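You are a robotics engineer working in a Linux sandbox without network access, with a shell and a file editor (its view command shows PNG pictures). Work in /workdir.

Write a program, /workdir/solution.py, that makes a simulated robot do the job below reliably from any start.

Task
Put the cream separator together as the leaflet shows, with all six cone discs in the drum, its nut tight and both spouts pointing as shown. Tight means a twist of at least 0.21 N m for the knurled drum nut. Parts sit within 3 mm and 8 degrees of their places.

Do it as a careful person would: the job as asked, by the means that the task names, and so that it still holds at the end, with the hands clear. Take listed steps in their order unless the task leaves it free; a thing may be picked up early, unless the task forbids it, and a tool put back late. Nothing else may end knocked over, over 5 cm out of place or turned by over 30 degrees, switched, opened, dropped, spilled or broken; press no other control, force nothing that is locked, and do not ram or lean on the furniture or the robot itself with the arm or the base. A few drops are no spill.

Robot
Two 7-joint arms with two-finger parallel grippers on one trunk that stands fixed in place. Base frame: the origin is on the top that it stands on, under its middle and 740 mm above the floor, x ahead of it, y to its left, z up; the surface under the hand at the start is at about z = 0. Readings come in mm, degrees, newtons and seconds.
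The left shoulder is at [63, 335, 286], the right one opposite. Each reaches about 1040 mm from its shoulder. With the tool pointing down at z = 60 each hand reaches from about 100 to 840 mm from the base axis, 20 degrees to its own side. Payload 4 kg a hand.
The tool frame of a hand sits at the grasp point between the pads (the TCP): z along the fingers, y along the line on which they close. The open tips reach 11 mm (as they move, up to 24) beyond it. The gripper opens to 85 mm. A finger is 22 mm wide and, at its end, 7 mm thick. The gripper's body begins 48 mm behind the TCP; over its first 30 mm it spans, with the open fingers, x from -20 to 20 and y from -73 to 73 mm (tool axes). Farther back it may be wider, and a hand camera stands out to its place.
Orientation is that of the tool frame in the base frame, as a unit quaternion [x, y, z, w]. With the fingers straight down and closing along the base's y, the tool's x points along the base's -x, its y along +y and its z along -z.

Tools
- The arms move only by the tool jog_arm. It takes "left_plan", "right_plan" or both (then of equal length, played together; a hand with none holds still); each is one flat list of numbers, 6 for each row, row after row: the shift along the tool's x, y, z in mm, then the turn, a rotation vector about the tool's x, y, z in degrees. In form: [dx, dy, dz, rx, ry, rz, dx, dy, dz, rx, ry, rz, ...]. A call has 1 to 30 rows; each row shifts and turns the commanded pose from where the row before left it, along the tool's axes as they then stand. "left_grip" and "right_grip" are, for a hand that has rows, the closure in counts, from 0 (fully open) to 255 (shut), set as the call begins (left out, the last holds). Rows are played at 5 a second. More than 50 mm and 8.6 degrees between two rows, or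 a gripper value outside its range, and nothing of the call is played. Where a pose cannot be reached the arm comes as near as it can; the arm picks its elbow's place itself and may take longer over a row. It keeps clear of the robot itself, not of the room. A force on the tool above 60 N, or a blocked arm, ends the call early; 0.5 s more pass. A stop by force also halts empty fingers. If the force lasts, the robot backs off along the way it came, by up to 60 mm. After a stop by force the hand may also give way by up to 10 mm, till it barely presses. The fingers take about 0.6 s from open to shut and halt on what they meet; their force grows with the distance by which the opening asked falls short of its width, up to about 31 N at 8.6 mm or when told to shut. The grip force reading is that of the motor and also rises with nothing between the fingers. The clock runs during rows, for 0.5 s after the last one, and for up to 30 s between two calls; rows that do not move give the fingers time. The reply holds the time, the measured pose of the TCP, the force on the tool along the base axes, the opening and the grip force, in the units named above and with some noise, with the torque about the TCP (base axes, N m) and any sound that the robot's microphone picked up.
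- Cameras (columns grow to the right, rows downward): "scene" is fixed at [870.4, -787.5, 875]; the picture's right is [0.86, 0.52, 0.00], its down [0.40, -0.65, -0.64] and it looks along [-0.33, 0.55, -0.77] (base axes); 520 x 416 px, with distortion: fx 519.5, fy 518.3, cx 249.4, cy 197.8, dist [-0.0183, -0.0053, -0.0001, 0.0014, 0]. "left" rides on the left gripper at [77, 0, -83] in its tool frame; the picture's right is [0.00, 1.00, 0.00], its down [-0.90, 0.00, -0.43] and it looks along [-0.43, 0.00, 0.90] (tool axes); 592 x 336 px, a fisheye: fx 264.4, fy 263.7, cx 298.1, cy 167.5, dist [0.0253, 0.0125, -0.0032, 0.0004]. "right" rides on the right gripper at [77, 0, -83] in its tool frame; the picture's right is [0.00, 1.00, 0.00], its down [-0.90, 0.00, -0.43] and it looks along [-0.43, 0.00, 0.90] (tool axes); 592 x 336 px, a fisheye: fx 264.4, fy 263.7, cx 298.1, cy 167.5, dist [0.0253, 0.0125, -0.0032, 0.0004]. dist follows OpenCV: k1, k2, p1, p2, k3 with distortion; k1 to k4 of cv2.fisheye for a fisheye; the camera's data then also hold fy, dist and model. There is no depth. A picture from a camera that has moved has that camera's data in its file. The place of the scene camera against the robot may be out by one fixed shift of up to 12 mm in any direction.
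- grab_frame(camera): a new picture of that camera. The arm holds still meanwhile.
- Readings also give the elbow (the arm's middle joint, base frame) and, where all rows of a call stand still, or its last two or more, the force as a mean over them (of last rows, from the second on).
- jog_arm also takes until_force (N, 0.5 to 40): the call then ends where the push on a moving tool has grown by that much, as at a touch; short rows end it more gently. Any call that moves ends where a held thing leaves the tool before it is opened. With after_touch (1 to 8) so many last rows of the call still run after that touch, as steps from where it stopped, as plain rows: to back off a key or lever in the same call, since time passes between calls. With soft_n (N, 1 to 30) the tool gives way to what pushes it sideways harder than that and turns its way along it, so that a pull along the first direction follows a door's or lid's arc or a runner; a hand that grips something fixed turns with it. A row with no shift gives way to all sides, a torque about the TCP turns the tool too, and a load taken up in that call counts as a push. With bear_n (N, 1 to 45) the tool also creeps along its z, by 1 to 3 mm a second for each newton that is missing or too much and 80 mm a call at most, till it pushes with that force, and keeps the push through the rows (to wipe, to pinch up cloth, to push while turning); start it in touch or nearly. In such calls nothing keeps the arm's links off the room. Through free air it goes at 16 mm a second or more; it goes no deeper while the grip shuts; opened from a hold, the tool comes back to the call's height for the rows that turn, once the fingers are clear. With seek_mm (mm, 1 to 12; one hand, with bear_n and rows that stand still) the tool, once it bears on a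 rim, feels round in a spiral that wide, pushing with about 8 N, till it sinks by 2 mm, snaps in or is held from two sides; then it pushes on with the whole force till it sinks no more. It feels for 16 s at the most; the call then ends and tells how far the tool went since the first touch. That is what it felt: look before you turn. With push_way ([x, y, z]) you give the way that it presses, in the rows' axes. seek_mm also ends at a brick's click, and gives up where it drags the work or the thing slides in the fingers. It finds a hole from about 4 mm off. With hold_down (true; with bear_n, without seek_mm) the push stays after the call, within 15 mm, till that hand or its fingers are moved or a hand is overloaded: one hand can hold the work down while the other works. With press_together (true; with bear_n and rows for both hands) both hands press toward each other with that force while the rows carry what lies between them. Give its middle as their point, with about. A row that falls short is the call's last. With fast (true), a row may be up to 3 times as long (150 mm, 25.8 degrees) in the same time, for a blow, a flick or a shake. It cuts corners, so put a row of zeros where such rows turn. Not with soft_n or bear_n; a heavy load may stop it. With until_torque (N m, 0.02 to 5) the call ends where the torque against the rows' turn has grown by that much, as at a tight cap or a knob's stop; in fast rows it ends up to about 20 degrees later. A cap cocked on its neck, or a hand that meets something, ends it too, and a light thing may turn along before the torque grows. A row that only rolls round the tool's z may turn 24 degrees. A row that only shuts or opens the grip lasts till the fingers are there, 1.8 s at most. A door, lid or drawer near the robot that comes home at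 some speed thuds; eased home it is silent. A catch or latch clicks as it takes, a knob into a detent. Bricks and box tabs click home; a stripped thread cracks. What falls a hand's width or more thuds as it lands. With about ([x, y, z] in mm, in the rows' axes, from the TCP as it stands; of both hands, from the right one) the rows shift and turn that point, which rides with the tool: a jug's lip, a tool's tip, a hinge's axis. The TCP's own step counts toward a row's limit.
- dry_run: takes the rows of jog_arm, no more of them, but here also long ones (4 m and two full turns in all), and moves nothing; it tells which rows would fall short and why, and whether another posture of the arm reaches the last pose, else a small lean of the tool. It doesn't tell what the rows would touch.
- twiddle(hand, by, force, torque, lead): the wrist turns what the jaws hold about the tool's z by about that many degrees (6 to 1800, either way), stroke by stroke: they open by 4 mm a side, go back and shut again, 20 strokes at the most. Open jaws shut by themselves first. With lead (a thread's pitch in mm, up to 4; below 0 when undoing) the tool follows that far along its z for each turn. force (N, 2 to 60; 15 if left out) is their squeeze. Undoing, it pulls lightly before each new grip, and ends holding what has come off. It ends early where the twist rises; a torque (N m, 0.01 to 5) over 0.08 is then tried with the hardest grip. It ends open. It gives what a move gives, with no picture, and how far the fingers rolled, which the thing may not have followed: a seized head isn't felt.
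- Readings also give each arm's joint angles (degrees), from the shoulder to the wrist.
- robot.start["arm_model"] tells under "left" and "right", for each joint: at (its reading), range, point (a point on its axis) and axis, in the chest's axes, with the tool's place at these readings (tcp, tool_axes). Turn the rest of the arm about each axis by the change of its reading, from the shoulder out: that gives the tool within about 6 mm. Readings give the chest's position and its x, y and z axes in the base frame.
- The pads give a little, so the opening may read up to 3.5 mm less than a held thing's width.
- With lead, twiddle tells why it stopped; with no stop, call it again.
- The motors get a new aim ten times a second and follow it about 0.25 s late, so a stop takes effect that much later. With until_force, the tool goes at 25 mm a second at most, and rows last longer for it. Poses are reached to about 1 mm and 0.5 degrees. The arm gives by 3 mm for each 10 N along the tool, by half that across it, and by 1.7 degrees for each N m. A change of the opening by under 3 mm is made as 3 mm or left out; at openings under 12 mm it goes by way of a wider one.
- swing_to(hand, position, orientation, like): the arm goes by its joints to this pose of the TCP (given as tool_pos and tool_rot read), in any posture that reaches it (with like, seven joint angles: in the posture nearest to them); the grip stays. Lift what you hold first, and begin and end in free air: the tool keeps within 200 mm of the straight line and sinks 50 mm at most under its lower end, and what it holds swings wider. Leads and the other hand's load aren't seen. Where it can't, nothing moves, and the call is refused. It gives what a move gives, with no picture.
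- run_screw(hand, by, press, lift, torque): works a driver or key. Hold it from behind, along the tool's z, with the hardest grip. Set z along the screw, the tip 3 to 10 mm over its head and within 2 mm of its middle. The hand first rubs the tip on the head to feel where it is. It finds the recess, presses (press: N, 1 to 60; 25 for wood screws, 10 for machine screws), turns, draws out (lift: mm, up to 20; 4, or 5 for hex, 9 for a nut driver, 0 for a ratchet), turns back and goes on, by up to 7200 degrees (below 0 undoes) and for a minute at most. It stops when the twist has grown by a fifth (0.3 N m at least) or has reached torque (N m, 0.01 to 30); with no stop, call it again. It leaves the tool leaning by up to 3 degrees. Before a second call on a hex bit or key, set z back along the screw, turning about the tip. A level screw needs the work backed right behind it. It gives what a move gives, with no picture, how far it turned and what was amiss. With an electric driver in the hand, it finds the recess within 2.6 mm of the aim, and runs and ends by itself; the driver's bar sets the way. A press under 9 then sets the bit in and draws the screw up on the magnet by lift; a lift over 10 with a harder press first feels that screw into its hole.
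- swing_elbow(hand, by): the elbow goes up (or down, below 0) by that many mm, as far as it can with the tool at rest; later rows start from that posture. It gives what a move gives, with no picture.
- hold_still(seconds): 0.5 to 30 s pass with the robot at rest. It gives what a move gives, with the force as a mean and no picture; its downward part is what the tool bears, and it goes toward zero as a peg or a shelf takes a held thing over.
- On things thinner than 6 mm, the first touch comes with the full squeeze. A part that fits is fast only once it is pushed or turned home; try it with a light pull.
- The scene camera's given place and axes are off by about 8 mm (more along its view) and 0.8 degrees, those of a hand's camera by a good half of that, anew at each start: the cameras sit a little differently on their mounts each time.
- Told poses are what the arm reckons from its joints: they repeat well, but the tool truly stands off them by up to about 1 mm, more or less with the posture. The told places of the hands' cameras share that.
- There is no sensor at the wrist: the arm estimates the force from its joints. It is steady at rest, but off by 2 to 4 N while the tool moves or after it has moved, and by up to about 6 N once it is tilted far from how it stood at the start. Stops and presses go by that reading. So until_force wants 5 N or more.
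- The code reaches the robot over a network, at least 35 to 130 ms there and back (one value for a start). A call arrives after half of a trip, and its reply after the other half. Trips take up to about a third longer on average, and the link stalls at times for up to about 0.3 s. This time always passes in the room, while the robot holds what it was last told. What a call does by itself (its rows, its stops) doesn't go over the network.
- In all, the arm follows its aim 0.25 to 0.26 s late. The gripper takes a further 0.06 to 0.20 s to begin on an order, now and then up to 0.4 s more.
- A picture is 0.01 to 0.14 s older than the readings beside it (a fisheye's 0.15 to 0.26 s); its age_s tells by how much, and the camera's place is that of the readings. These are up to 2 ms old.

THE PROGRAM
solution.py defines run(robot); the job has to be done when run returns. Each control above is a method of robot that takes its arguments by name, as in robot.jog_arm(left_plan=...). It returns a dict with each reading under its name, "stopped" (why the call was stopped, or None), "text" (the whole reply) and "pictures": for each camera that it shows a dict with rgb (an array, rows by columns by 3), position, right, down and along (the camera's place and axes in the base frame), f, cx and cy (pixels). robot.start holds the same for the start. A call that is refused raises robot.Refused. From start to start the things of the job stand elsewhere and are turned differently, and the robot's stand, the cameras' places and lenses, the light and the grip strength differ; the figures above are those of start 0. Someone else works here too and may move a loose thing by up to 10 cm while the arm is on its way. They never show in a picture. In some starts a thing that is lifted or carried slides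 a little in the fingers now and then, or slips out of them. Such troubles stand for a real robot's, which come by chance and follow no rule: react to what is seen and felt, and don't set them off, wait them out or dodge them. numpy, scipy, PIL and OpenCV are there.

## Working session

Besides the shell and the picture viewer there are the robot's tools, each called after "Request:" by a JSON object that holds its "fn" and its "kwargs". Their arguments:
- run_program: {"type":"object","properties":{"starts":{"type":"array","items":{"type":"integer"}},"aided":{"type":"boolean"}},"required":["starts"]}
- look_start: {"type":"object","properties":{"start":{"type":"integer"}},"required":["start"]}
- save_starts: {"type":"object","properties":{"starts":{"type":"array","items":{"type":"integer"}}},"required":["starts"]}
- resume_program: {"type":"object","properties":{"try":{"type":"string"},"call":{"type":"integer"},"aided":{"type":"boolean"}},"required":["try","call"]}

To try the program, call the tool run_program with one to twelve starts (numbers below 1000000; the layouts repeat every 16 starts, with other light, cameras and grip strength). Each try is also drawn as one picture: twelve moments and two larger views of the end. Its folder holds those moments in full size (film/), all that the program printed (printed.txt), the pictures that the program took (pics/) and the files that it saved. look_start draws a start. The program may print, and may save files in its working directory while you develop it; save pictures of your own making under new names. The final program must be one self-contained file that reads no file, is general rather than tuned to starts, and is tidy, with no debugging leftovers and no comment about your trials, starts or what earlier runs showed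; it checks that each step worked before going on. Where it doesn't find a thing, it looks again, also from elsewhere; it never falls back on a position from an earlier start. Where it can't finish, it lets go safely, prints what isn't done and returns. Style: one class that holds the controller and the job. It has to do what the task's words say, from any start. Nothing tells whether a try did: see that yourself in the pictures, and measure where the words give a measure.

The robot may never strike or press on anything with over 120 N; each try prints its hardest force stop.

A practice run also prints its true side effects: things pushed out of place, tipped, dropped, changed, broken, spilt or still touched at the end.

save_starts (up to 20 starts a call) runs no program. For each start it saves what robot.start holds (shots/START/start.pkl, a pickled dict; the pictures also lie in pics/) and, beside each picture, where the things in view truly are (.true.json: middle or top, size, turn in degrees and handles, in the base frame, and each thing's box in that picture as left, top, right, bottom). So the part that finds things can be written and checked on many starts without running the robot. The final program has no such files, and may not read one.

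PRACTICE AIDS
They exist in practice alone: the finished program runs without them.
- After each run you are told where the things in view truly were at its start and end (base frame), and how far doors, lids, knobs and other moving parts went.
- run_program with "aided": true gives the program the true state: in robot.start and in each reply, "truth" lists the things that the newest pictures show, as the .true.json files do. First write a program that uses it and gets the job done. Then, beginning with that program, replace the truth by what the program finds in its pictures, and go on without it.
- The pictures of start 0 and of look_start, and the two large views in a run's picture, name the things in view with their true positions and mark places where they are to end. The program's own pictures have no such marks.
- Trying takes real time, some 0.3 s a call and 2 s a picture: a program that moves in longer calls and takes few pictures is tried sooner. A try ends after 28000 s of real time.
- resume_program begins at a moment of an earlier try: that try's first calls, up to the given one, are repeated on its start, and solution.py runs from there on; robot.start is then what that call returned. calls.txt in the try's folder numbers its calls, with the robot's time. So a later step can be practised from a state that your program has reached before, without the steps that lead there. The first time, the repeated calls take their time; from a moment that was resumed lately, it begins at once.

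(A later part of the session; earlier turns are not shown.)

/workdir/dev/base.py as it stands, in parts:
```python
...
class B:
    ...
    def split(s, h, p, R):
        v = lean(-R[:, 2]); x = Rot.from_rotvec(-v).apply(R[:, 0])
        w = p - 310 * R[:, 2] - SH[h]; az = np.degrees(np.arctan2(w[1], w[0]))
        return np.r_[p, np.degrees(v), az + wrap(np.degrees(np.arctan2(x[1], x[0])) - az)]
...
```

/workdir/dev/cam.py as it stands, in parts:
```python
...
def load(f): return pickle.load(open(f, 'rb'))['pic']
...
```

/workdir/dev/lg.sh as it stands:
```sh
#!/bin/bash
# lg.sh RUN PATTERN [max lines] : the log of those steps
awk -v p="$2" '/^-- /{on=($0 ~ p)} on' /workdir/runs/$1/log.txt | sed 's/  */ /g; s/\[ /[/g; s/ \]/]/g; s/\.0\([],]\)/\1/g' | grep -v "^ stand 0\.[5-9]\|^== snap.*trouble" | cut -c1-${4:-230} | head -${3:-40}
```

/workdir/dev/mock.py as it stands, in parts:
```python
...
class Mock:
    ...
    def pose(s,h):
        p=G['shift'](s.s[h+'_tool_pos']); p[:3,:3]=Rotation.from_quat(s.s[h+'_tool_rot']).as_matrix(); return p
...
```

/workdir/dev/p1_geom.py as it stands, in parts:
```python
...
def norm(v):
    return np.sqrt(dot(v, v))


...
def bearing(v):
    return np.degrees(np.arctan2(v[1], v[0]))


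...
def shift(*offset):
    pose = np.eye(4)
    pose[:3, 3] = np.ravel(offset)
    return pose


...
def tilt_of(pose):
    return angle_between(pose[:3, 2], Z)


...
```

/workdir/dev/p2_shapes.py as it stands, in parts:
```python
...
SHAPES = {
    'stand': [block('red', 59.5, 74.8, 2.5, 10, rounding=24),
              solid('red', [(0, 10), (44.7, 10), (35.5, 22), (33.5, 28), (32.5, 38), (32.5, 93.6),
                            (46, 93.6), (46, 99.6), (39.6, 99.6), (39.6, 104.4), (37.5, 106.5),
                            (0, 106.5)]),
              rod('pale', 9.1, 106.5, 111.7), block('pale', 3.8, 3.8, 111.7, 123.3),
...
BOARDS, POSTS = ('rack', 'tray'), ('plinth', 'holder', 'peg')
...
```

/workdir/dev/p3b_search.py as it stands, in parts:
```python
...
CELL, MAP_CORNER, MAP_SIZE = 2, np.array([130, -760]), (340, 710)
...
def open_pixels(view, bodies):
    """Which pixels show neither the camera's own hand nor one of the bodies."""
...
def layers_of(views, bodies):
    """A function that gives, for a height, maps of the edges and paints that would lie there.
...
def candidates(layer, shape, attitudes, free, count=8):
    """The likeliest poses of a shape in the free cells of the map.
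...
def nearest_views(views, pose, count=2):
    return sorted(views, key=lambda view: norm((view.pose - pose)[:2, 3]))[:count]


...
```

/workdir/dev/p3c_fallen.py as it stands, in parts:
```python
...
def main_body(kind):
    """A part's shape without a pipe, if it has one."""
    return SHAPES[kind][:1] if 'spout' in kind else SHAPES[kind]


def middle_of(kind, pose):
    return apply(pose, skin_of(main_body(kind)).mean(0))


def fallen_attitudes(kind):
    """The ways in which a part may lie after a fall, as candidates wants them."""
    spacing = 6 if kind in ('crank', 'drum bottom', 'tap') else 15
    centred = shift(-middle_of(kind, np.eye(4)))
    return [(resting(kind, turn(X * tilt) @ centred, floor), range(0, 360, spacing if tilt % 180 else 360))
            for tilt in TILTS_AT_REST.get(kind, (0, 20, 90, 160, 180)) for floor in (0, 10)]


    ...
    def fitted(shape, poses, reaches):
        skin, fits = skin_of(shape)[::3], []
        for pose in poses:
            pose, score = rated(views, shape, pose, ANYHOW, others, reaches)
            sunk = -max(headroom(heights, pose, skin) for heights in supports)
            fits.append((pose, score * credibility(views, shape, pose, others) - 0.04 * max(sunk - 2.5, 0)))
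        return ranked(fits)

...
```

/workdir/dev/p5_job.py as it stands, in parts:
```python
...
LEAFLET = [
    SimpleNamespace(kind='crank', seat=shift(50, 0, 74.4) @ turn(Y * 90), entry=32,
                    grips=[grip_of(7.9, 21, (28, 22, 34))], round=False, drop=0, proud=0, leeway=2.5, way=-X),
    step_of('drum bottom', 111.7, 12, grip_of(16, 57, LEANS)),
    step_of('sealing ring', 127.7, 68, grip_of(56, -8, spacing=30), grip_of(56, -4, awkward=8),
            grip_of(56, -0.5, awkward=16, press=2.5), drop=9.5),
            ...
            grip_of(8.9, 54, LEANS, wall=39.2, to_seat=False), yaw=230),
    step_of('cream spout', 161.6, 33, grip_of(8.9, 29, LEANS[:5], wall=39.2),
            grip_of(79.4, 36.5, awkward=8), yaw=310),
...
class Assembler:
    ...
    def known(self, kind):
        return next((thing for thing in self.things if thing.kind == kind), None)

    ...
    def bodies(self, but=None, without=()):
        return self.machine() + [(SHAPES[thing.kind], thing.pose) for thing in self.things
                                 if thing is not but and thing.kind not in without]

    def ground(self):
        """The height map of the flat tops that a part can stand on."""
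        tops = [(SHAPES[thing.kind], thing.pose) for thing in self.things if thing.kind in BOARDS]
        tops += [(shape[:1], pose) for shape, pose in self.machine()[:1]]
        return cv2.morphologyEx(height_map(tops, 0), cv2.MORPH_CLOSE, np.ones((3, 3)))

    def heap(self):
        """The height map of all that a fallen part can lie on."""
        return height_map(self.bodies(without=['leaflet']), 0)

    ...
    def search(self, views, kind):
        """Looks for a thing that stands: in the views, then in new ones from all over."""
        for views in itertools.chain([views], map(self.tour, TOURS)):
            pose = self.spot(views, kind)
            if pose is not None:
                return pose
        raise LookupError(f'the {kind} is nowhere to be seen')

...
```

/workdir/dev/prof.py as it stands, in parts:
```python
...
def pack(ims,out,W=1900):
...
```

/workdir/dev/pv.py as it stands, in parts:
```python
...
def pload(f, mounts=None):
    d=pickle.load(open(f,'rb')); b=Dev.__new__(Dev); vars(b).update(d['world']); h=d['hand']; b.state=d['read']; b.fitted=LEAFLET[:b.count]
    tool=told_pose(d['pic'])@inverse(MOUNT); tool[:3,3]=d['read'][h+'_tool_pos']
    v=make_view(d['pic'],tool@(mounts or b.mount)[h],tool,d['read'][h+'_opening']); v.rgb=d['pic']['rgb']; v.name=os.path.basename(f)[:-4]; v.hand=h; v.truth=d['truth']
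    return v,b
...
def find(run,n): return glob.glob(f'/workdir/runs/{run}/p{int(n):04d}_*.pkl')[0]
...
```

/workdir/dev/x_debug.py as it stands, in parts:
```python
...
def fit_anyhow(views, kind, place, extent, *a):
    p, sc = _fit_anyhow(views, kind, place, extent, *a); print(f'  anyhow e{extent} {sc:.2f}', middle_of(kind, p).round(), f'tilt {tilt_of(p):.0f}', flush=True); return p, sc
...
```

```bash
cd /workdir/dev; grep -n "" ../runs/050_start132/log.txt | sed -n '/-- 0 crank/,$p' | cut -c1-330 | head -60; echo ======; grep -n "" ../runs/050_start133/log.txt | sed -n '/-- 0 /,$p' | cut -c1-330 | head -70
```

```text
30:-- 0 crank
31:  plan left merit 52.8 wide 26 grip 7.9/21 lean 90 [427.  136.5  42.4] z[-26.9   0.9] yaw -1.9
32:  fit crank 0.90 [448.  114.3  20.5] z[ 1.8 57.3] yaw 178.2
33:  moved 0.7  loc p0032_l_crank ['T[422.0, 150.0, 21.0] y88.0 t90 z[10.0, 32.0]']
34:  push short -0.8 off [ 0.3 -1.  -0.8] F [0.2, -1.0, 0.9] n 34
35:  shut 8.1
36:  picked l pos [427.4, 135.9, 74.9] open 8.1 40.1 q [25, 49, 8, 83, -14, 75, -9] elb -1 n 38
37:  DROP carry crank [472.  89.  77.]
38:Trying again: the part was dropped on purpose.
39:  trouble l pos [445.3, 110.4, 89.2] open 22.4 0.0 q [35, 37, 11, 99, -11, 50, -16] elb -1 n 40
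40:    ['T[458.0, 123.0, 21.0] y90.0 t90 z[10.0, 32.0]']
41:== snap 40 t=107.9 cpu=45 trouble
42:-- 0 crank
43:  HUNT [472.  89.  77.]
44:  anyhow e18 0.78 [456. 116.  23.] tilt 91
45:  anyhow e10 0.78 [455. 116.  21.] tilt 89
46:  examined 0.78 p0055_l_crank
47:  found [485.4  88.4  20.7] z[ 0.2 57.3] yaw 179.8 tilt 90 ['T[458.0, 123.0, 21.0] y90.0 t90 z[10.0, 32.0]']
48:  plan right merit -82.1 wide 39 grip 21.4/54 lean 90 [426.  142.6  41.3] z[14.8 -0. ] yaw 89.8
49:  moved 1.7  loc p0058_r_crank ['T[458.0, 123.0, 21.0] y90.0 t90 z[10.0, 32.0]']
50:  push short 0.8 off [-0.3 -0.7  0.7] F [-1.1, 1.3, 0.9] n 60
51:  shut 21.6
52:  held 0.34 d [ 0.6 -0.1 -1.2] [-0.  -0.9 -0.2] open 21.6 p0065_r_crank ['T[458.0, 123.0, 53.0] y90.0 t90 z[42.0, 64.0]'] [486.8  88.   53.9]
53:  picked r pos [426.9, 141.8, 73.5] open 21.6 39.8 q [55, 47, -5, 81, 23, 45, 15] elb 1 n 65
54:  NO MEETING
55:  SET DOWN
56:  NO PLAN
57:  NO PLAN
58:  NO PLAN
59:  NO PLAN
60:  plan right merit 48.1 wide 26 grip 7.9/21 lean 90 [375.5  -4.1  32.7] z[-21.5  -0. ] yaw -0.0
61:  place [400.  -25.   10.7] z[ 0.  57.3] yaw 180.0 tilt 90 tool [340.2  28.5  31.2] z[14.8  0.7] yaw 90.0
62:   ![67] stopped in row 6 (right hand): touch
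63:  push short 8.2 off [ 0.7 -0.8  8.2] F [-2.8, -0.2, -0.1] n 67
64:Trying again: the crank needed another grip.
65:  trouble r pos [331.6, 28.9, 66.7] open 33.5 0.2 q [61, 34, 0, 113, 29, 26, 2] elb 1 n 69
66:    ['T[372.0, 10.0, 11.0] y90.0 t90 z[0.0, 22.0]']
67:== snap 69 t=172.5 cpu=58 trouble
68:-- 0 crank
69:  plan right merit 48.1 wide 26 grip 7.9/21 lean 90 [375.5  -4.1  32.7] z[-21.5  -0. ] yaw -0.0
70:  fit crank 0.82 [399.6 -24.   10.8] z[-0.2 57.3] yaw -179.8
71:  moved 1.1  loc p0071_r_crank ['T[372.0, 10.0, 11.0] y90.0 t90 z[0.0, 22.0]']
72:  push short -0.5 off [-0.7  0.1 -0.5] F [-0.4, -0.4, 2.7] n 73
73:  shut 8.1
74:  picked r pos [374.5, -3.4, 65.3] open 8.1 40.0 q [36, 47, 0, 85, -13, 65, -28] elb 1 n 77
75:  held 0.65 d [-0.8 -0.7 -0.4] [ 0.2  0.4 -0.4] open 8.1 p0080_r_crank ['T[520.0, 46.0, 45.0] y90.0 t0 z[7.0, 83.0]'] [521.2  11.4  74.4]
76:  stand 0.31 d [ 5.2 -3.6 -0.2] yaw 91.4 ['T[520.0, -75.0, 62.0] y90.0 t0 z[0.0, 124.0]']
77:  held 0.67 d [ 0.1 -0.1 -0.1] [ 0.2  0.2 -0.1] open 8.1 p0083_r_crank ['T[521.0, 34.0, 45.0] y92.0 t0 z[7.0, 83.0]'] [523.4  -1.5  74.3]
78:Trying again: the stand is not where it was.
79:  trouble r pos [501.3, 18.7, 50.3] open 8.1 39.6 q [73, 62, 11, 117, -64, -58, -4] elb -3 n 83
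80:    ['T[521.0, 34.0, 45.0] y92.0 t0 z[7.0, 83.0]']
81:== snap 83 t=195.4 cpu=63 trouble
82:  unfold r pos [469.7, -449.7, 300.0] open 8.1 40.0 q [-53, 26, -56, 86, -158, -79, 175] elb -24 n 84
83:Trying again: it found no way there; nothing moved.
84:  trouble r pos [469.7, -449.7, 300.0] open 8.1 40.0 q [-53, 26, -56, 86, -158, -79, 175] elb -24 n 85
85:    ['T[476.0, -436.0, 279.0] y90.0 t67 z[254.0, 304.0]']
86:== snap 85 t=203.6 cpu=63 trouble
87:  unfold r pos [469.7, -449.7, 300.0] open 8.1 40.0 q [-53, 26, -56, 86, -158, -79, 175] elb -24 n 85
88:Trying again: it found no way there; nothing moved.
89:  trouble r pos [469.7, -449.7, 300.0] open 8.1 40.0 q [-53, 26, -56, 86, -158, -79, 175] elb -24 n 86
======
36:-- 0 skim milk spout
37:  plan left merit 53.0 wide 85 grip 79.4/62.5 lean 0 [635.6 195.9  85.4] z[-0. -0.] yaw -12.8
38:  fit skim milk spout 0.75 [636.  196.3  10. ] z[0. 0.] yaw -88.0
39:  moved 0.7  loc p0038_l_skim_milk_spout ['T[638.0, 173.0, 44.0] y42.0 t0 z[10.0, 78.0]']
40:  push short -0.4 off [-0.2  0.6 -0.4] F [-0.4, 0.9, 0.2] n 40
41:  shut 77.6
42:  picked l pos [636.6, 196.6, 117.8] open 77.6 32.2 q [24, 48, 23, 69, -19, 65, 12] elb -8 n 43
43:   ![44] stopped in row 6 (left hand): the held thing left the tool; the commanded pose is now the measured one
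44:  DROP carry skim milk spout [576.  61. 120.]
45:Trying again: the part was dropped on purpose.
46:  trouble l pos [577.2, 61.2, 196.4] open 14.1 0.1 q [41, 43, 29, 65, -20, 75, -25] elb -10 n 45
47:    ['T[685.0, 51.0, 39.0] y96.0 t89 z[-41.0, 120.0]']
48:== snap 45 t=123.9 cpu=53 trouble
49:-- 0 skim milk spout
50:  HUNT [576.  61. 120.]
51:  anyhow e18 0.86 [688.  71.  52.] tilt 90
52:  anyhow e10 0.84 [688.  71.  51.] tilt 89
53:  examined 0.84 p0059_l_skim_milk_spout
54:  found [649.6  66.7  50.7] z[57.   5.9] yaw -83.7 tilt 89 ['T[685.0, 51.0, 39.0] y96.0 t89 z[-41.0, 120.0]']
55:  plan left merit -74.5 wide 85 grip 67.6/33.8 lean 90 [684.8  49.7  84.4] z[0.7 1.2] yaw -84.1
56:  moved 1.0  loc p0061_l_skim_milk_spout ['T[685.0, 51.0, 39.0] y96.0 t89 z[-41.0, 120.0]']
57:  push short 0.0 off [-0.4 -0.4  0. ] F [0.2, 0.8, -0.6] n 63
58:  shut 68.0
59:  held 0.71 d [-0.6  0.3 -0.1] [-0.3 -0.3 -0.1] open 68.0 p0066_l_skim_milk_spout ['T[685.0, 51.0, 71.0] y96.0 t89 z[-10.0, 152.0]'] [649.   67.3  83.1]
60:  picked l pos [684.7, 50.1, 117.2] open 68.0 32.4 q [25, 62, 2, 37, 0, 80, 59] elb 0 n 66
61:  meeting right merit -79.4 wide 27 grip 8.9 lean 0 tilts 72 72
62:  held 0.73 d [ 0.1  0.1 -0.3] [-0.  -0.2 -0.1] open 68.0 p0068_l_skim_milk_spout ['T[435.0, 1.0, 410.0] y-24.0 t72 z[319.0, 501.0]'] [459.   33.5 421.7]
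63:  offered l pos [407.2, 33.3, 424.8] open 68.0 32.6 q [-95, 17, -132, 135, 22, -13, 154] elb -9 n 72
64:  taker r pos [395.8, -73.6, 493.8] open 26.9 0.0 q [-6, -22, -12, 127, -83, 43, -37] elb -2 n 72
65:  offered 0.55 d [-0.8  1.  -0.7] [ 0.5 -0.3  0.2] p0072_l_skim_milk_spout ['T[436.0, 2.0, 410.0] y-25.0 t72 z[319.0, 501.0]'] [433.7   6.4 433.1]
66:  push short -0.0 off [-0.9  0.4 -0.8] F [2.5, 2.1, -4.8] n 74
67:  shut 9.1
68:   ![80] left hand out of reach, approached as far as the arm can: row 12 (row 12: joint 6, 7 at its end (1 is at the shoulder); short by 12.0 mm and 6.0 degrees)
69:Trying again: the left arm was stopped on its way.
70:  trouble r pos [433.4, -31.2, 474.1] open 8.8 32.8 q [-4, -13, -21, 125, -97, 33, -23] elb -2 n 80
71:    ['T[435.0, 0.0, 409.0] y-22.0 t71 z[318.0, 500.0]']
72:== snap 80 t=223.4 cpu=85 trouble
73:   ![81] left hand out of reach, approached as far as the arm can: row 2 (row 2: joint 6, 7 at its end (1 is at the shoulder); short by 9.0 mm and 0.0 degrees)
74:   ![82] left hand out of reach, approached as far as the arm can: row 1 (row 1: joint 6, 7 at its end (1 is at the shoulder); short by 12.0 mm and 6.0 degrees)
75:Trying again: the left arm was stopped on its way.
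76:  trouble r pos [433.3, -31.1, 474.1] open 8.8 32.6 q [-4, -13, -21, 125, -97, 33, -23] elb -2 n 82
77:    ['T[435.0, 0.0, 409.0] y-22.0 t71 z[318.0, 500.0]']
78:== snap 82 t=225.3 cpu=85 trouble
79:   ![83] left hand out of reach, approached as far as the arm can: row 2 (row 2: joint 6, 7 at its end (1 is at the shoulder); short by 17.0 mm and 0.0 degrees)
80:   ![84] left hand out of reach, approached as far as the arm can: row 1 (row 1: joint 6, 7 at its end (1 is at the shoulder); short by 13.0 mm and 6.0 degrees)
81:Trying again: the left arm was stopped on its way.
82:  trouble r pos [433.3, -31.1, 474.1] open 8.8 33.2 q [-4, -13, -21, 125, -97, 33, -23] elb -2 n 84
83:    ['T[435.0, 0.0, 409.0] y-22.0 t71 z[318.0, 500.0]']
84:== snap 84 t=227.1 cpu=85 trouble
85:   ![85] left hand out of reach, approached as far as the arm can: row 2 (row 2: joint 6, 7 at its end (1 is at the shoulder); short by 17.0 mm and 0.0 degrees)
86:   ![86] left hand out of reach, approached as far as the arm can: row 1 (row 1: joint 6, 7 at its end (1 is at the shoulder); short by 13.0 mm and 6.0 degrees)
87:Trying again: the left arm was stopped on its way.
88:  trouble r pos [433.3, -31.1, 474.1] open 8.8 33.1 q [-4, -13, -21, 125, -97, 33, -23] elb -2 n 86
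89:    ['T[435.0, 0.0, 409.0] y-22.0 t71 z[318.0, 500.0]']
90:== snap 86 t=229.0 cpu=85 trouble
91:   ![87] left hand out of reach, approached as far as the arm can: row 1 (row 1: joint 6, 7 at its end (1 is at the shoulder); short by 8.0 mm and 0.0 degrees)
92:   ![88] left hand out of reach, approached as far as the arm can: row 1 (row 1: joint 6, 7 at its end (1 is at the shoulder); short by 13.0 mm and 6.0 degrees)
93:Trying again: the left arm was stopped on its way.
94:  trouble r pos [433.4, -31.1, 474.1] open 8.8 33.2 q [-4, -13, -21, 125, -97, 33, -23] elb -2 n 88
95:    ['T[435.0, 0.0, 409.0] y-22.0 t71 z[318.0, 500.0]']
96:== snap 88 t=230.6 cpu=85 trouble
97:   ![89] left hand out of reach, approached as far as the arm can: row 1 (row 1: joint 6, 7 at its end (1 is at the shoulder); short by 9.0 mm and 0.0 degrees)
98:   ![90] left hand out of reach, approached as far as the arm can: row 1 (row 1: joint 6, 7 at its end (1 is at the shoulder); short by 13.0 mm and 6.0 degrees)
99:Trying again: the left arm was stopped on its way.
100:  trouble r pos [433.3, -31.1, 474.1] open 8.8 32.5 q [-4, -13, -21, 125, -97, 33, -23] elb -2 n 90
101:    ['T[435.0, 0.0, 409.0] y-22.0 t71 z[318.0, 500.0]']
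102:== snap 90 t=232.3 cpu=85 trouble
103:   ![91] left hand out of reach, approached as far as the arm can: row 1 (row 1: joint 3, 6, 7 at its end (1 is at the shoulder); short by 9.0 mm and 0.0 degrees)
104:   ![92] left hand out of reach, approached as far as the arm can: row 1 (row 1: joint 3, 6, 7 at its end (1 is at the shoulder); short by 13.0 mm and 6.0 degrees)
105:Trying again: the left arm was stopped on its way.
```

```bash
cd /workdir/runs; for d in 03[5-7]_* 046_* 049_*; do [ -f $d/log.txt ] && awk -v d=$d '/^-- /{s=$0} /left the tool|did not come up|does not show between|slid in the fingers|no longer where/{k=$0; sub(/.*left the tool.*/,"LEFT",k); sub(/.*did not come up.*/,"notup",k); sub(/.*does not show between.*/,"noshow",k); sub(/.*slid in the.*/,"slid",k); sub(/.*no longer where.*/,"moved",k); o=o " | " substr(s,4) ":" k} END{print d, o}' $d/log.txt; done | sed 's/sealing ring/ring/g; s/skim milk spout/blue/g; s/cream spout/yellow/g' | cut -c1-260; python3 - <<'E'
import pickle
s=pickle.load(open('/workdir/shots/0/start.pkl','rb'))
m=s['arm_model']['left']
print(type(m), m.keys() if isinstance(m,dict) else len(m)); print(str(m)[:900])
E
```

```text
035_start34  | 12 yellow:moved | 12 yellow:moved | 12 yellow:moved | 12 yellow:moved | 12 yellow:moved | 12 yellow:moved | 12 yellow:moved | 12 yellow:moved | 12 yellow:moved
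035_start35  | 13 float chamber:moved
035_start36 
035_start37  | 11 blue:moved
035_start38  | 12 yellow:moved | 12 yellow:moved | 12 yellow:moved | 12 yellow:moved | 12 yellow:moved | 12 yellow:moved | 12 yellow:moved | 12 yellow:moved | 12 yellow:moved
035_start39 
035_start41  | 12 yellow:moved
035_start42  | 1 drum bottom:LEFT
035_start43 
035_start45 
035_start46 
035_start47  | 11 blue:LEFT | 11 blue:notup
036_start43 
037_start48  | 10 drum nut:notup | 16 tap:LEFT
037_start49  | 1 drum bottom:moved
037_start50  | 13 float chamber:moved
037_start51 
037_start52 
037_start53 
037_start54 
037_start56  | 12 yellow:moved
037_start58 
037_start60  | 15 milk tank:LEFT
037_start62  | 11 blue:moved | 11 blue:LEFT | 11 blue:moved | 11 blue:moved | 11 blue:moved | 11 blue:moved | 11 blue:moved | 11 blue:moved
037_start63  | 2 ring:slid
046_start102  | 10 drum nut:LEFT | 10 drum nut:notup | 11 blue:LEFT
046_start103 
046_start104 
046_start105 
046_start106 
046_start107 
046_start108 
046_start109 
046_start110  | 1 drum bottom:moved
046_start111 
046_start112 
046_start113 
049_start114 
049_start115 
049_start116  | 1 drum bottom:LEFT | 1 drum bottom:notup | 1 drum bottom:moved | 9 drum hood:LEFT
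049_start117  | 1 drum bottom:LEFT
049_start118 
049_start119 
049_start120 
049_start121  | 15 milk tank:LEFT
049_start122 
049_start123 
049_start124  | 0 crank:LEFT | 0 crank:notup | 11 blue:LEFT | 12 yellow:LEFT | 15 milk tank:LEFT
049_start125  | 1 drum bottom:LEFT | 10 drum nut:LEFT | 12 yellow:moved
<class 'dict'> dict_keys(['at', 'range', 'point', 'axis', 'slides', 'tcp', 'tool_axes'])
{'at': [28.62, 39.49, -11.0, 50.5, 6.93, 90.57, 142.92], 'range': [[-175.0, 175.0], [-126.0, 126.0], [-175.0, 175.0], [2.0, 145.0], [-175.0, 175.0], [-117.0, 117.0], [-175.0, 175.0]], 'point': [[60.0, 330.0, -128.3], [62.6, 334.7, 0.0], [183.1, 276.2, 162.4], [296.7, 207.1, 325.5], [459.1, 76.4, 328.3], [543.5, 12.3, 329.2], [543.2, 12.2, 161.8]], 'axis': [[0.0, 0.0, -1.0], [0.479, 0.8778, 0.0], [0.5582, -0.3046, 0.7718], [0.5995, 0.7911, -0.1214], [0.7977, -0.603, 0.0093], [0.6031, 0.7977, -0.0006], [-0.0009, -0.0001, -1.0]], 'slides': [False, False, False, False, False, False, False], 'tcp': [543.1, 12.2, 19.7], 'tool_axes': [[-1.0, 0.0002, 0.0009], [0.0002, 1.0, -0.0001], [-0.0009, -0.0001, -1.0]]}
```

```bash
cd /workdir/runs; python3 - <<'E'
import glob,re,collections,numpy as np
D=collections.defaultdict(list)
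for f in glob.glob('04[69]_*/log.txt')+glob.glob('050_*/log.txt'):
    s=None; prev=''
    for l in open(f):
        if l.startswith('-- '): s=l.split(' ',2)[2].strip()
        m=re.match(r'  stand ([\d.]+) d \[([^\]]*)\]',l)
        if m: D[(s,'held' if prev.startswith('  held') else 'seat')].append((float(m[1]),np.hypot(*[float(x) for x in m[2].split()][:2]),f[:12]))
        prev=l
for k,v in D.items():
    a=np.array([x[:2] for x in v]); print(k,len(a),'score min/5%/med',np.percentile(a[:,0],[0,5,50]).round(2),'move max',a[:,1].max().round(1), [(x[0],round(x[1],1),x[2]) for x in v if x[1]>2.5 or x[0]<0.4][:5])
E
```

```text
('crank', 'held') 61 score min/5%/med [0.31 0.47 0.63] move max 6.3 [(0.31, np.float64(6.3), '050_start132')]
('crank', 'seat') 30 score min/5%/med [0.48 0.53 0.61] move max 1.8 []
('drum bottom', 'held') 34 score min/5%/med [0.49 0.5  0.56] move max 2.1 []
('drum bottom', 'seat') 30 score min/5%/med [0.45 0.49 0.56] move max 1.0 []
('sealing ring', 'held') 27 score min/5%/med [0.49 0.5  0.55] move max 1.3 []
('sealing ring', 'seat') 39 score min/5%/med [0.46 0.49 0.55] move max 1.1 []
('cone disc', 'held') 168 score min/5%/med [0.45 0.49 0.55] move max 1.0 []
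('cone disc', 'seat') 153 score min/5%/med [0.42 0.48 0.55] move max 0.9 []
('drum hood', 'held') 26 score min/5%/med [0.45 0.48 0.54] move max 0.7 []
('drum hood', 'seat') 27 score min/5%/med [0.45 0.49 0.55] move max 0.6 []
('drum nut', 'held') 27 score min/5%/med [0.44 0.5  0.56] move max 0.9 []
('drum nut', 'seat') 52 score min/5%/med [0.41 0.49 0.55] move max 1.1 []
('skim milk spout', 'held') 32 score min/5%/med [0.41 0.44 0.55] move max 60.6 [(0.67, np.float64(60.6), '050_start129')]
('skim milk spout', 'seat') 36 score min/5%/med [0.49 0.51 0.58] move max 1.4 []
('cream spout', 'held') 36 score min/5%/med [0.32 0.34 0.46] move max 2.2 [(0.35, np.float64(0.4), '049_start125'), (0.35, np.float64(0.3), '049_start125'), (0.34, np.float64(1.1), '049_start125'), (0.32, np.float64(0.3), '049_start125'), (0.32, np.float64(0.2), '049_start125')]
('cream spout', 'seat') 27 score min/5%/med [0.42 0.45 0.58] move max 1.4 []
('float chamber', 'held') 42 score min/5%/med [0.48 0.52 0.57] move max 2.8 [(0.52, np.float64(2.8), '046_start108')]
('float chamber', 'seat') 27 score min/5%/med [0.52 0.54 0.59] move max 1.3 []
('float', 'held') 28 score min/5%/med [0.47 0.47 0.54] move max 2.4 []
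('float', 'seat') 27 score min/5%/med [0.44 0.47 0.51] move max 1.3 []
('milk tank', 'held') 49 score min/5%/med [0.4  0.46 0.53] move max 1.6 []
('milk tank', 'seat') 27 score min/5%/med [0.41 0.44 0.54] move max 1.3 []
('tap', 'held') 24 score min/5%/med [0.57 0.6  0.65] move max 1.5 []
('tap', 'seat') 44 score min/5%/med [0.47 0.55 0.64] move max 4.6 [(0.65, np.float64(4.4), '046_start105'), (0.65, np.float64(2.8), '046_start105'), (0.6, np.float64(4.6), '046_start102')]
```

```bash
cd /workdir/dev; ./lg.sh 050_start134 "nut" 70 200; ls ../runs/050_start134/*nut* | head -80 | xargs -n1 basename | cut -c1-7 | tr '\n' ' '; echo; ./lg.sh 050_start129 "skim" 30 220
```

```text
-- 7 drum nut
 plan right merit 27.1 wide 46 grip 28.2/2 lean 33 [470.7 -285.6 36.7] z[-2.3 -0.6] yaw -85.1
 fit drum nut 0.77 [471. -293.4 7.8] z[-0.9 31.1] yaw 90.6
 moved 1.0 loc p0373_r_drum_nut []
 push short 0.3 off [0.1 0.7 -0.1] F [0.9, -0.3, 1.2] n 375
 picked r pos [471.9, -286.2, 68.5] open 26.8 36.3 q [8, 34, 3, 109, -4, 38, -86] elb 0 n 378
 ![380] heard: thud
 DROP carry drum nut [516. -199. 220.]
Trying again: the part was dropped on purpose.
 trouble r pos [513.8, -190, 247.7] open 40.8 0.1 q [19, 40, -20, 68, 30, 95, 9] elb -7 n 380
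 []
-- 7 drum nut
 HUNT [516. -199. 220.]
 anyhow e36 0.39 [521. -181. 195.] tilt 2
 examined 0.09 p0388_r_drum_nut
 anyhow e18 0.59 [383. -374. 25.] tilt 84
 anyhow e18 0.61 [383. -374. 25.] tilt 84
 anyhow e10 0.40 [379. -383. 18.] tilt 75
 examined 0.40 p0402_r_drum_nut
 anyhow e10 0.41 [390. -378. 27.] tilt 83
 examined 0.41 p0409_r_drum_nut
 anyhow e18 0.83 [740. -710. 14.] tilt 81
 anyhow e10 0.31 [740. -704. 12.] tilt 79
 examined 0.31 p0430_r_drum_nut
 anyhow e18 0.65 [519. -630. 14.] tilt 89
 anyhow e10 0.25 [519. -625. 16.] tilt 84
 examined 0.25 p0448_r_drum_nut
Giving up: the drum nut is nowhere to be seen.
Not fitted: drum nut.
p0373_r p0384_r p0386_r p0388_r p0391_r p0393_r p0395_r p0398_r p0400_r p0402_r p0405_r p0407_r p0409_r p0412_l p0414_l p0416_l p0418_r p0420_r p0422_r p0424_r p0426_r p0428_r p0430_r p0432_r p0434_r p0436_r p0438_l p0440_l p0444_r p0446_r p0448_r 
-- 0 skim milk spout
 plan left merit 46.7 wide 85 grip 79.4/62.5 lean 0 [628.1 200.3 85.4] z[-0. -0.] yaw -14.9
 fit skim milk spout 0.81 [628.8 200.4 10.1] z[0. 0.] yaw -90.0
 moved 0.8 loc p0032_l_skim_milk_spout ['T[631, 178, 44] y40.0 t0 z[10, 78]']
 push short 0.2 off [-0.3 -0.9 0.2] F [0.4, -0.3, 0.6] n 34
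 shut 77.7
 picked l pos [628.1, 200.2, 117.5] open 77.7 21.9 q [17, 46, 9, 71, -7, 62, 6] elb -1 n 38
 held 0.61 d [-0.3 0.4 -0.1] [-0.1 -0.6 -0.2] open 77.7 p0040_l_skim_milk_spout ['T[569, -97, 244] y89.0 t0 z[210, 279]'] [549.9 -83.9 210.4]
 held 0.61 d [0. -0. 0.] [0. 0. 0.] open 77.7 p0043_l_skim_milk_spout ['T[582, -40, 235] y89.0 t1 z[200, 270]'] [562.9 -26.1 200.9]
 DROP lower skim milk spout [564. -28. 177.]
Trying again: the part was dropped on purpose.
 trouble l pos [563.8, -28.1, 252.3] open 85.3 0.0 q [43, 46, 20, 47, -14, 88, -62] elb -3 n 46
 ['T[581, -38, 134] y88.0 t0 z[100, 168]']
-- 0 skim milk spout
 HUNT [564. -28. 177.]
 anyhow e36 0.88 [563. -24. 140.] tilt 0
 examined 0.88 p0054_l_skim_milk_spout
 found [562.6 -24.6 100.7] z[-0.1 0.2] yaw -41.8 tilt 0 ['T[581, -38, 134] y88.0 t0 z[100, 168]']
 check 0.84 [-0.7 -0. 0.4] z[-0.6 0.2] yaw 0.1 misfit 1.4 p0055_l_skim_milk_spout ['T[581, -38, 134] y88.0 t0 z[100, 168]']
== snap 55 t=136.3 cpu=79 skim milk spout
```

```bash
cd /workdir/dev; cat pv.py; cat lab.py | head -60; cat t24.py | head -40
```

```text
"""pv.py run n1 n2 ...: saved pictures with the program's belief at that time (before the fit)"""
import sys, glob, pickle, os
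exec(''.join(open('/workdir/dev/'+f).read() for f in ('p1_geom.py','p2_shapes.py','p3_vision.py','p3b_search.py','p3c_fallen.py','p4_arm.py','p5_job.py','x_debug.py')))
from prof import pack
def pload(f, mounts=None):
    d=pickle.load(open(f,'rb')); b=Dev.__new__(Dev); vars(b).update(d['world']); h=d['hand']; b.state=d['read']; b.fitted=LEAFLET[:b.count]
    tool=told_pose(d['pic'])@inverse(MOUNT); tool[:3,3]=d['read'][h+'_tool_pos']
    v=make_view(d['pic'],tool@(mounts or b.mount)[h],tool,d['read'][h+'_opening']); v.rgb=d['pic']['rgb']; v.name=os.path.basename(f)[:-4]; v.hand=h; v.truth=d['truth']
    return v,b
def draw(v,bodies,crop=(148,20,448,320),s=2.1,cols=None):
    im=cv2.resize(v.rgb[crop[1]:crop[3],crop[0]:crop[2]],None,fx=s,fy=s,interpolation=cv2.INTER_CUBIC)
    for i,(sh,p) in enumerate(bodies):
        px=traced(v,sh,p,[b for j,b in enumerate(bodies) if j!=i and b[0][0].size<150])[1]
        for u in ((px-crop[:2]+0.5)*s-0.5): cv2.circle(im,tuple(np.round(u*8).astype(int)),7,(cols[i] if cols else (0,255,0)),-1,cv2.LINE_AA,3)
    cv2.putText(im,v.name,(2,14),0,0.5,(0,0,255),2); return im
def belief(v,b):
    B=b.bodies(); c=[(0,255,0)]*len(B)
    if b.load: B.append((SHAPES[b.load.kind],v.tool@b.load.held)); c.append((0,255,255))
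    return B,c
def find(run,n): return glob.glob(f'/workdir/runs/{run}/p{int(n):04d}_*.pkl')[0]
def survey_of(run):
    """the first tour's views with calibrated mounts, and the world after the survey"""
    snaps=sorted(glob.glob(f'/workdir/runs/{run}/snap*.pkl'),key=lambda f:int(f.split('snap')[-1][:-4]))
    b=Assembler(SimpleNamespace(start={})); vars(b).update(pickle.load(open(snaps[0],'rb'))); b.fitted=[]
    return [pload(f,b.mount)[0] for f in sorted(glob.glob(f'/workdir/runs/{run}/p*.pkl'))[:7]],b
if __name__=='__main__':
    run=sys.argv[1]; ims=[]; full='full' in sys.argv; raw='raw' in sys.argv
    for a in sys.argv[2:]:
        if a in('full','raw'): continue
        if ':' in a: run,a=a.split(':')
        v,b=pload(find(run,a)); B,c=belief(v,b)
        ims.append(draw(v,[] if raw else B,cols=c,**(dict(crop=(0,0,592,336),s=1.06) if full else {})))
    pack(ims,'/workdir/v/a.png')
import pickle, glob, os, sys, numpy as np, cv2
exec(''.join(open(os.path.join(os.path.dirname(os.path.abspath(__file__)), f)).read() for f in ('p1_geom.py', 'p2_shapes.py', 'p3_vision.py', 'p3b_search.py','p3c_fallen.py', 'p4_arm.py')))
from prof import pack
from cam import save
def lview(f, mount=MOUNT):
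    d = pickle.load(open(f, 'rb')); h = d.get('hand') or {'l': 'left', 'r': 'right'}[os.path.basename(f)[0]]
    tool = told_pose(d['pic']) @ inverse(MOUNT); tool[:3, 3] = d['read'][h + '_tool_pos']
    v = make_view(d['pic'], tool @ mount, tool, d['read'][h + '_opening']); v.rgb = d['pic']['rgb']; v.name = os.path.basename(f)[:-4]; v.truth = d.get('truth'); v.hand = h
    return v
def overlay(v, bodies, s=3, pad=15, others=(), size=None, text=''):
    px = [traced(v, sh, p, others)[1] for sh, p in bodies]; px = np.vstack(px)
    if not len(px): return np.zeros((50, 50, 3), np.uint8)
    lo = np.maximum(px.min(0).astype(int) - pad, 0); hi = np.minimum(px.max(0).astype(int) + pad, v.rgb.shape[1::-1])
    if size: s = size / max(hi - lo)
    im = cv2.resize(v.rgb[lo[1]:hi[1], lo[0]:hi[0]], None, fx=s, fy=s, interpolation=cv2.INTER_CUBIC)
    for u in ((px - lo + 0.5) * s - 0.5): cv2.circle(im, tuple(np.round(u * 8).astype(int)), 8, (0, 255, 0), -1, cv2.LINE_AA, 3)
    cv2.putText(im, text or getattr(v, 'name', ''), (2, 12), 0, 0.45, (0, 0, 255), 1)
    return im
def at(x, y, z, yaw=0): return shift(x, y, z) @ turn(Z * yaw)
def fmt(p): return f'{p[:3,3].round(2)} tilt {tilt_of(p):.1f} yaw {bearing(p[:3,0]):.1f}'
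"""offline: plans for fallen parts at random places"""
import time
exec(open('/workdir/dev/pv.py').read().split("if __name__")[0])
from multiprocessing import Pool
CASES=[('drum bottom',108),('drum bottom',30),('sealing ring',0),('cone disc',0),('cone disc',126),('cone disc',180),('drum hood',126),('drum hood',90),('drum hood',180),('drum nut',90),
 ('skim milk spout',90),('skim milk spout',180),('cream spout',90),('cream spout',180),('float chamber',90),('float chamber',180),('float',134),('milk tank',61),('milk tank',180),('tap',85),('crank',-90)]
def setup(kind,tilt,seed):
    rng=np.random.default_rng(seed); s=[0,1,2,3,5,7,9,11,12,15][seed%10]
    b=Assembler(SimpleNamespace(start={})); b.stand,b.things=pickle.load(open(f'world{s}.pkl','rb'))
    for t in b.things: t.fallen=False
    for st in LEAFLET:
        th=b.known(st.kind); b.forget(th)
        if st.kind==kind: break
        b.fitted.append(st)
    H=height_map(b.bodies(without=BOARDS),2); G=b.ground(); skin=skin_of(SHAPES[kind])
    while 1:
        f=rng.uniform(0,1); p=th.pose[:3,3]*f+b.stand[:3,3]*(1-f)+rng.normal(0,35,3); p[2]=0
        spin=rng.uniform(0,360)*(kind!='crank')
        pose=shift(p)@turn(Z*rng.uniform(0,360))@turn(X*tilt)@turn(Z*spin)@shift(-middle_of(kind,np.eye(4)))
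        pose=raised(pose,-headroom(G,pose,skin))
        if headroom(H,pose,skin)>-0.1 and ('spout' not in kind or tilt!=90 or middle_of(kind,pose)[2]<56): break
    th=SimpleNamespace(kind=kind,pose=pose,fallen=True); b.things.append(th)
    return b,st,th
def one(a):
    b,st,th=setup(*a); kind,pose=th.kind,th.pose
    t0=time.time(); p=b.plan(st,th)
    if not p: return f'NONE(d{np.linalg.norm((pose-b.stand)[:2,3]):.0f} drag{len(list(b.ways_to_drag(th)))})'
    b.forget(th); b.hand=p.hand; b.load=SimpleNamespace(kind=kind,grip=p.grip,held=inverse(p.grasp),back=p.back,places=[])
    r=f"{p.hand[0]}{p.grip.width:.0f} w{lean_of(pose@p.grasp):.0f}"
    if p.direct: return r+'>seat'+f' {time.time()-t0:.0f}s'
    m=None if p.grip in st.grips else b.meeting(st,p.hand,p.grip,inverse(p.grasp))
    if m: r+=f'>H{m.grip.width:.0f} m{m.merit:.0f} w{lean_of(m.pose@p.grasp):.0f},{lean_of(m.pose@m.grasp):.0f}'
    else:
        try: q=b.place_for_load(st,False); r+=f'>T{tilt_of(q):.0f}'
        except LookupError: r+='>NOROOM'
    return r+f' {time.time()-t0:.0f}s'
if __name__=='__main__':
    N=int(sys.argv[1]); C=[c for c in CASES if len(sys.argv)<3 or any(w in c[0] for w in sys.argv[2:])]
    with Pool(2) as P:
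        for c in C: print(c[0][:11],c[1],' | '.join(P.map(one,[(*c,k) for k in range(N)],1)),flush=True)
```

```bash
cd /workdir/dev; export OMP_NUM_THREADS=1 OPENBLAS_NUM_THREADS=1; python3 pv.py 050_start134 391 393 395 422 424 432 raw full
```

```text
(no output)
```

View /workdir/v/a.png

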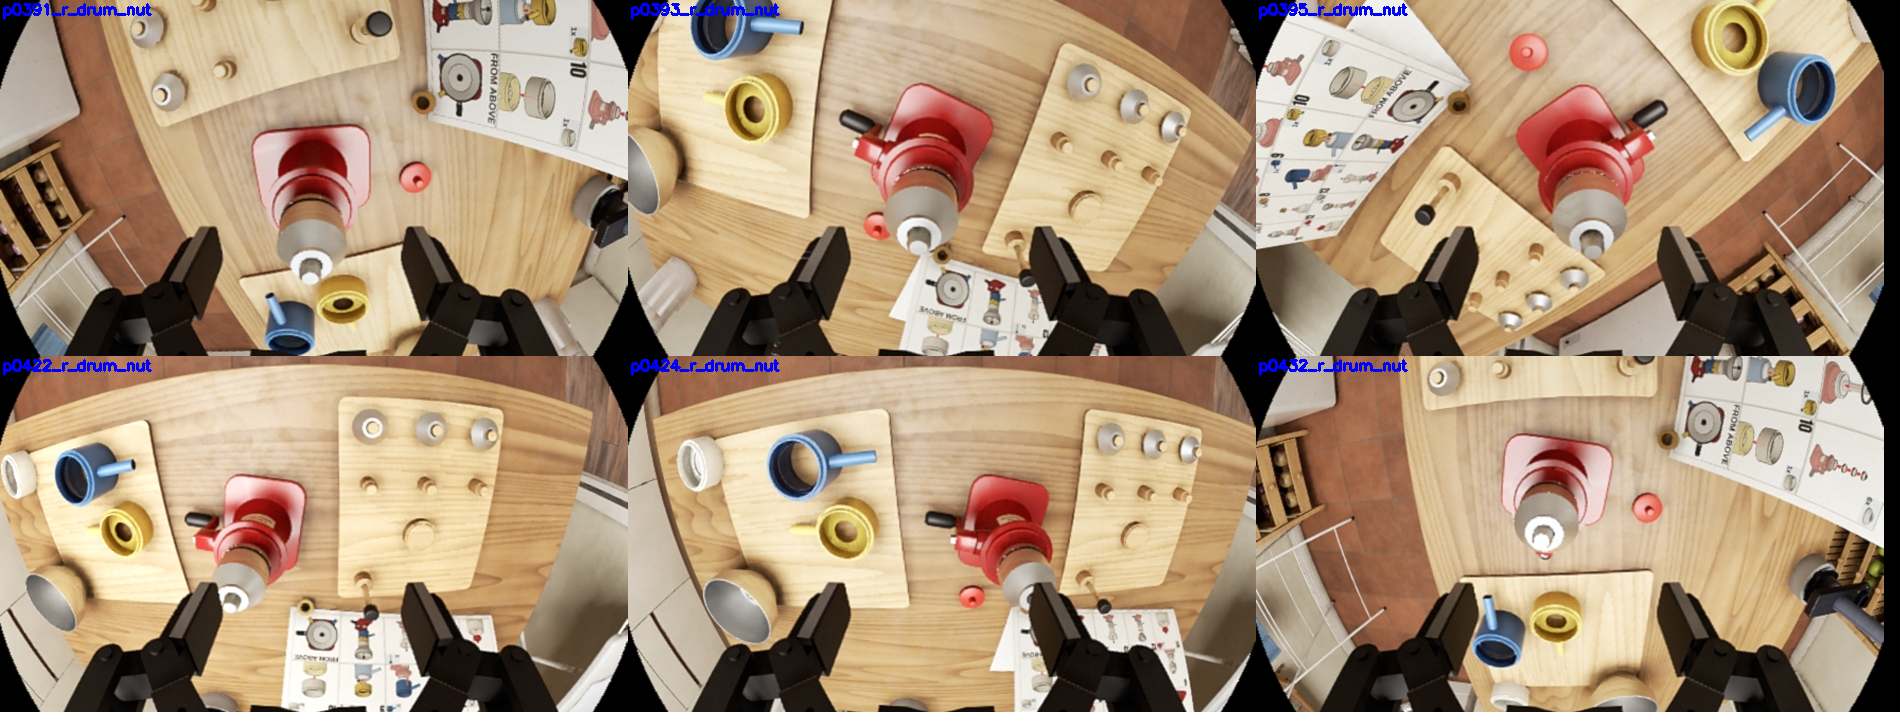

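```bash
cd /workdir/dev; export OMP_NUM_THREADS=1 OPENBLAS_NUM_THREADS=1; cat > t35.py <<'E'
exec(open('/workdir/dev/pv.py').read().split("if __name__")[0])
import time
run='050_start134'
for ns in ((391,393,395),(412,414,416,418,420,422,424)):
    V=[pload(find(run,n)) for n in ns]; b=V[-1][1]; views=[v for v,_ in V]; b.fitted=[LEAFLET[k] for k in (0,1,2,3,4,5,9)]
    kind='drum nut'
    others, supports = b.bodies(without=BOARDS), [b.ground(), b.heap()]
    covers, free = [(SHAPES['stand'][1:], b.stand), *others[1:]], np.ones(MAP_SIZE, bool)
    free[:50] = free[-20:] = False
    L=layers_of(views,covers)
    for g in candidates(L, main_body(kind), fallen_attitudes(kind), free, 8): print(middle_of(kind,g).round(), round(tilt_of(g)))
    print(b.known('leaflet').pose[:3,3], bearing(b.known('leaflet').pose[:3,0]))
    print(fit_anyhow(nearest_views(views,shift(367,-243,0),3),kind,np.array([367,-243,6.]),18,supports,others)[1])
ims=[(v.rgb*(0.4+0.6*open_pixels(v,covers)[...,None])).astype(np.uint8) for v in views[-3:]]
pack(ims,'/workdir/v/a.png')
E
python3 t35.py
```

```text
[ 382. -366.   14.] 90
[ 384. -392.   24.] 90
[ 382. -412.   14.] 90
[ 404. -174.   14.] 90
[ 700. -404.   14.] 90
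[ 372. -246.   16.] 0
[ 394. -346.   14.] 90
[ 708. -374.   24.] 90
[ 332.75 -421.83   -0.01] -7.559280190989028
  anyhow e18 0.74 [ 367. -243.   14.] tilt 37
0.7386850914009855
[ 738. -724.   24.] 90
[694. 132.  24.] 90
[ 740. -704.   14.] 90
[694. 106.  14.] 90
[694. 156.  24.] 90
[ 740. -744.   14.] 90
[694.  84.  24.] 90
[ 710. -346.   14.] 90
[ 332.75 -421.83   -0.01] -7.559280190989028
  anyhow e18 0.54 [ 376. -258.   14.] tilt 66
0.5417942159389251
```

View /workdir/v/a.png

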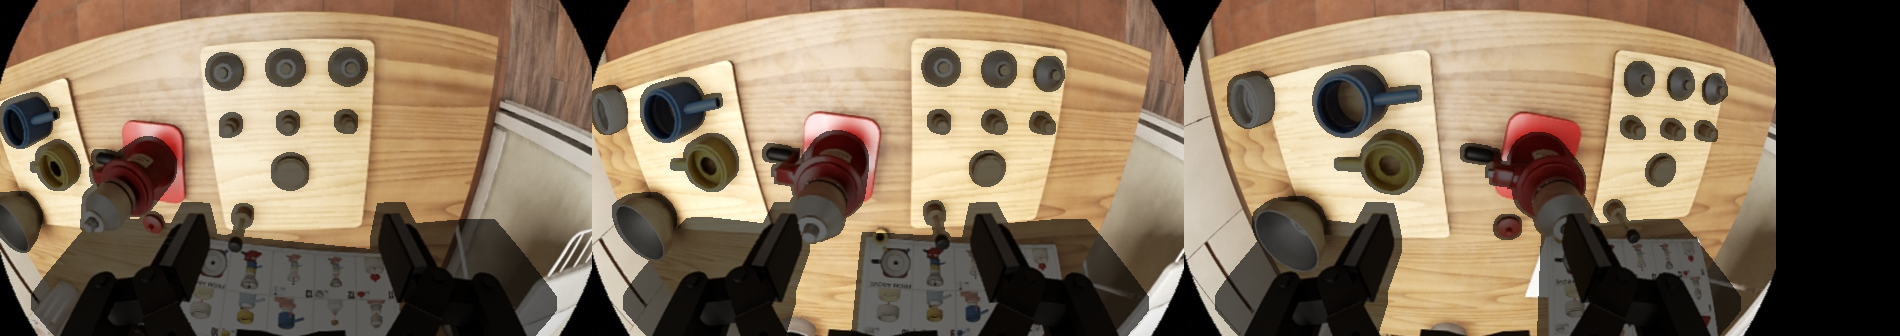

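```bash
cd /workdir/dev; export OMP_NUM_THREADS=1 OPENBLAS_NUM_THREADS=1; cat > hunts.py <<'E'
"""dataset of recorded hunts: the three first views round the place of loss, and where the part was"""
exec(open('/workdir/dev/pv.py').read().split("if __name__")[0])
import re
def vec(s): return np.array([float(x) for x in s.replace(',',' ').split()])
def cases(pattern):
    out=[]
    for f in sorted(glob.glob(f'/workdir/runs/{pattern}/log.txt')):
        run=f.split('/')[-2]; L=open(f).read().split('\n'); fitted=[]; kind=None; snap=0
        pics=sorted(int(os.path.basename(p)[1:5]) for p in glob.glob(f'/workdir/runs/{run}/p*.pkl'))
        for i,l in enumerate(L):
            if l.startswith('-- '): kind=l.split(' ',2)[2]
            m=re.match(r'== snap (\d+) t=\S+ cpu=\d+ (.*)',l)
            if m:
                snap=int(m[1])
                if m[2] not in('trouble','survey','error'): fitted.append(m[2])
            if l.startswith('  HUNT'):
                found=None; tr=None
                for k in L[i+1:]:
                    if k.startswith('  found'):
                        found=k; break
                    if k.startswith(('--','Giving','Trying')): break
                ex=[(float(re.search(r'e\d+ (\S+)',a)[1]),vec(re.search(r'\[([^\]]*)\]',a)[1]),float(c.split()[1]),int(c.split()[2][1:5])) for a,c in zip(L[i:],L[i+1:i+60]) if c.startswith('  examined')]
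                j=i+1
                while j<len(L) and not L[j].startswith(('--','Giving','Trying','  found')): j+=1
                ex=[(vec(re.search(r'\[([^\]]*)\]',a)[1]),float(c.split()[1]),int(c.split()[2][1:5]),'e36' in a) for a,c in zip(L[i:j],L[i+1:j]) if c.startswith('  examined')]
                if not ex: continue
                first=[n for n in pics if n>snap]; first=first[3:] if ex[0][3] and not any('e18' in x for x in L[i+1:i+3]) else first
                best=max(ex,key=lambda e:e[1])
                out.append(SimpleNamespace(run=run,kind=kind,fitted=list(fitted),pics=first,middle=best[0],score=best[1],on_machine=best[3],n=len(ex),place=vec(re.search(r'\[([^\]]*)\]',l)[1])))
    return out
def steps_of(kinds):
    out=[]; pool=list(LEAFLET)
    for k in kinds:
        s=next(s for s in pool if s.kind==k); pool=[p for p in pool if p is not s]; out.append(s)
    return out
def load_case(c,pics):
    V=[pload(find(c.run,n)) for n in pics]; b=V[-1][1]; b.fitted=steps_of(c.fitted); return [v for v,_ in V],b
if __name__=='__main__':
    C=cases('045_*')+cases('046_*')+cases('049_*')+cases('050_*')
    for c in C:
        if c.run=='050_start134' and c.kind=='drum nut': c.middle=np.array([367,-243,14.]); c.score=0.7
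    C=[c for c in C if c.score>0.6 and not c.on_machine and c.middle[2]<90]
    pickle.dump(C,open('hunts.pkl','wb')); print(len(C))
    import collections; print(collections.Counter(c.kind for c in C)); print(sorted(int(norm((c.place-c.middle)[:2])) for c in C)); print([c.n for c in C])
E
python3 hunts.py
```

```text
87
Counter({'sealing ring': 25, 'skim milk spout': 11, 'cone disc': 11, 'cream spout': 7, 'drum bottom': 6, 'float chamber': 5, 'crank': 5, 'tap': 4, 'drum nut': 4, 'float': 3, 'milk tank': 3, 'drum hood': 3})
[0, 0, 0, 0, 1, 1, 1, 1, 1, 1, 1, 1, 1, 1, 1, 1, 1, 1, 1, 1, 1, 1, 1, 1, 1, 2, 2, 2, 2, 2, 2, 3, 3, 4, 5, 6, 6, 7, 8, 10, 10, 11, 12, 13, 14, 16, 17, 19, 21, 22, 24, 25, 28, 29, 30, 30, 31, 31, 34, 34, 34, 36, 37, 38, 40, 41, 42, 42, 50, 62, 69, 69, 76, 77, 81, 88, 93, 97, 112, 113, 113, 115, 132, 155, 224, 252, 274]
[1, 8, 5, 1, 1, 1, 1, 1, 2, 1, 1, 1, 1, 1, 1, 1, 1, 1, 1, 1, 2, 1, 1, 1, 1, 1, 1, 1, 1, 1, 1, 1, 1, 1, 1, 1, 1, 1, 1, 1, 1, 1, 1, 1, 1, 1, 1, 1, 1, 1, 1, 1, 1, 1, 1, 1, 1, 2, 1, 1, 1, 1, 1, 2, 1, 1, 1, 1, 1, 1, 1, 1, 1, 1, 1, 1, 5, 2, 2, 2, 1, 1, 1, 2, 1, 2, 1]
```

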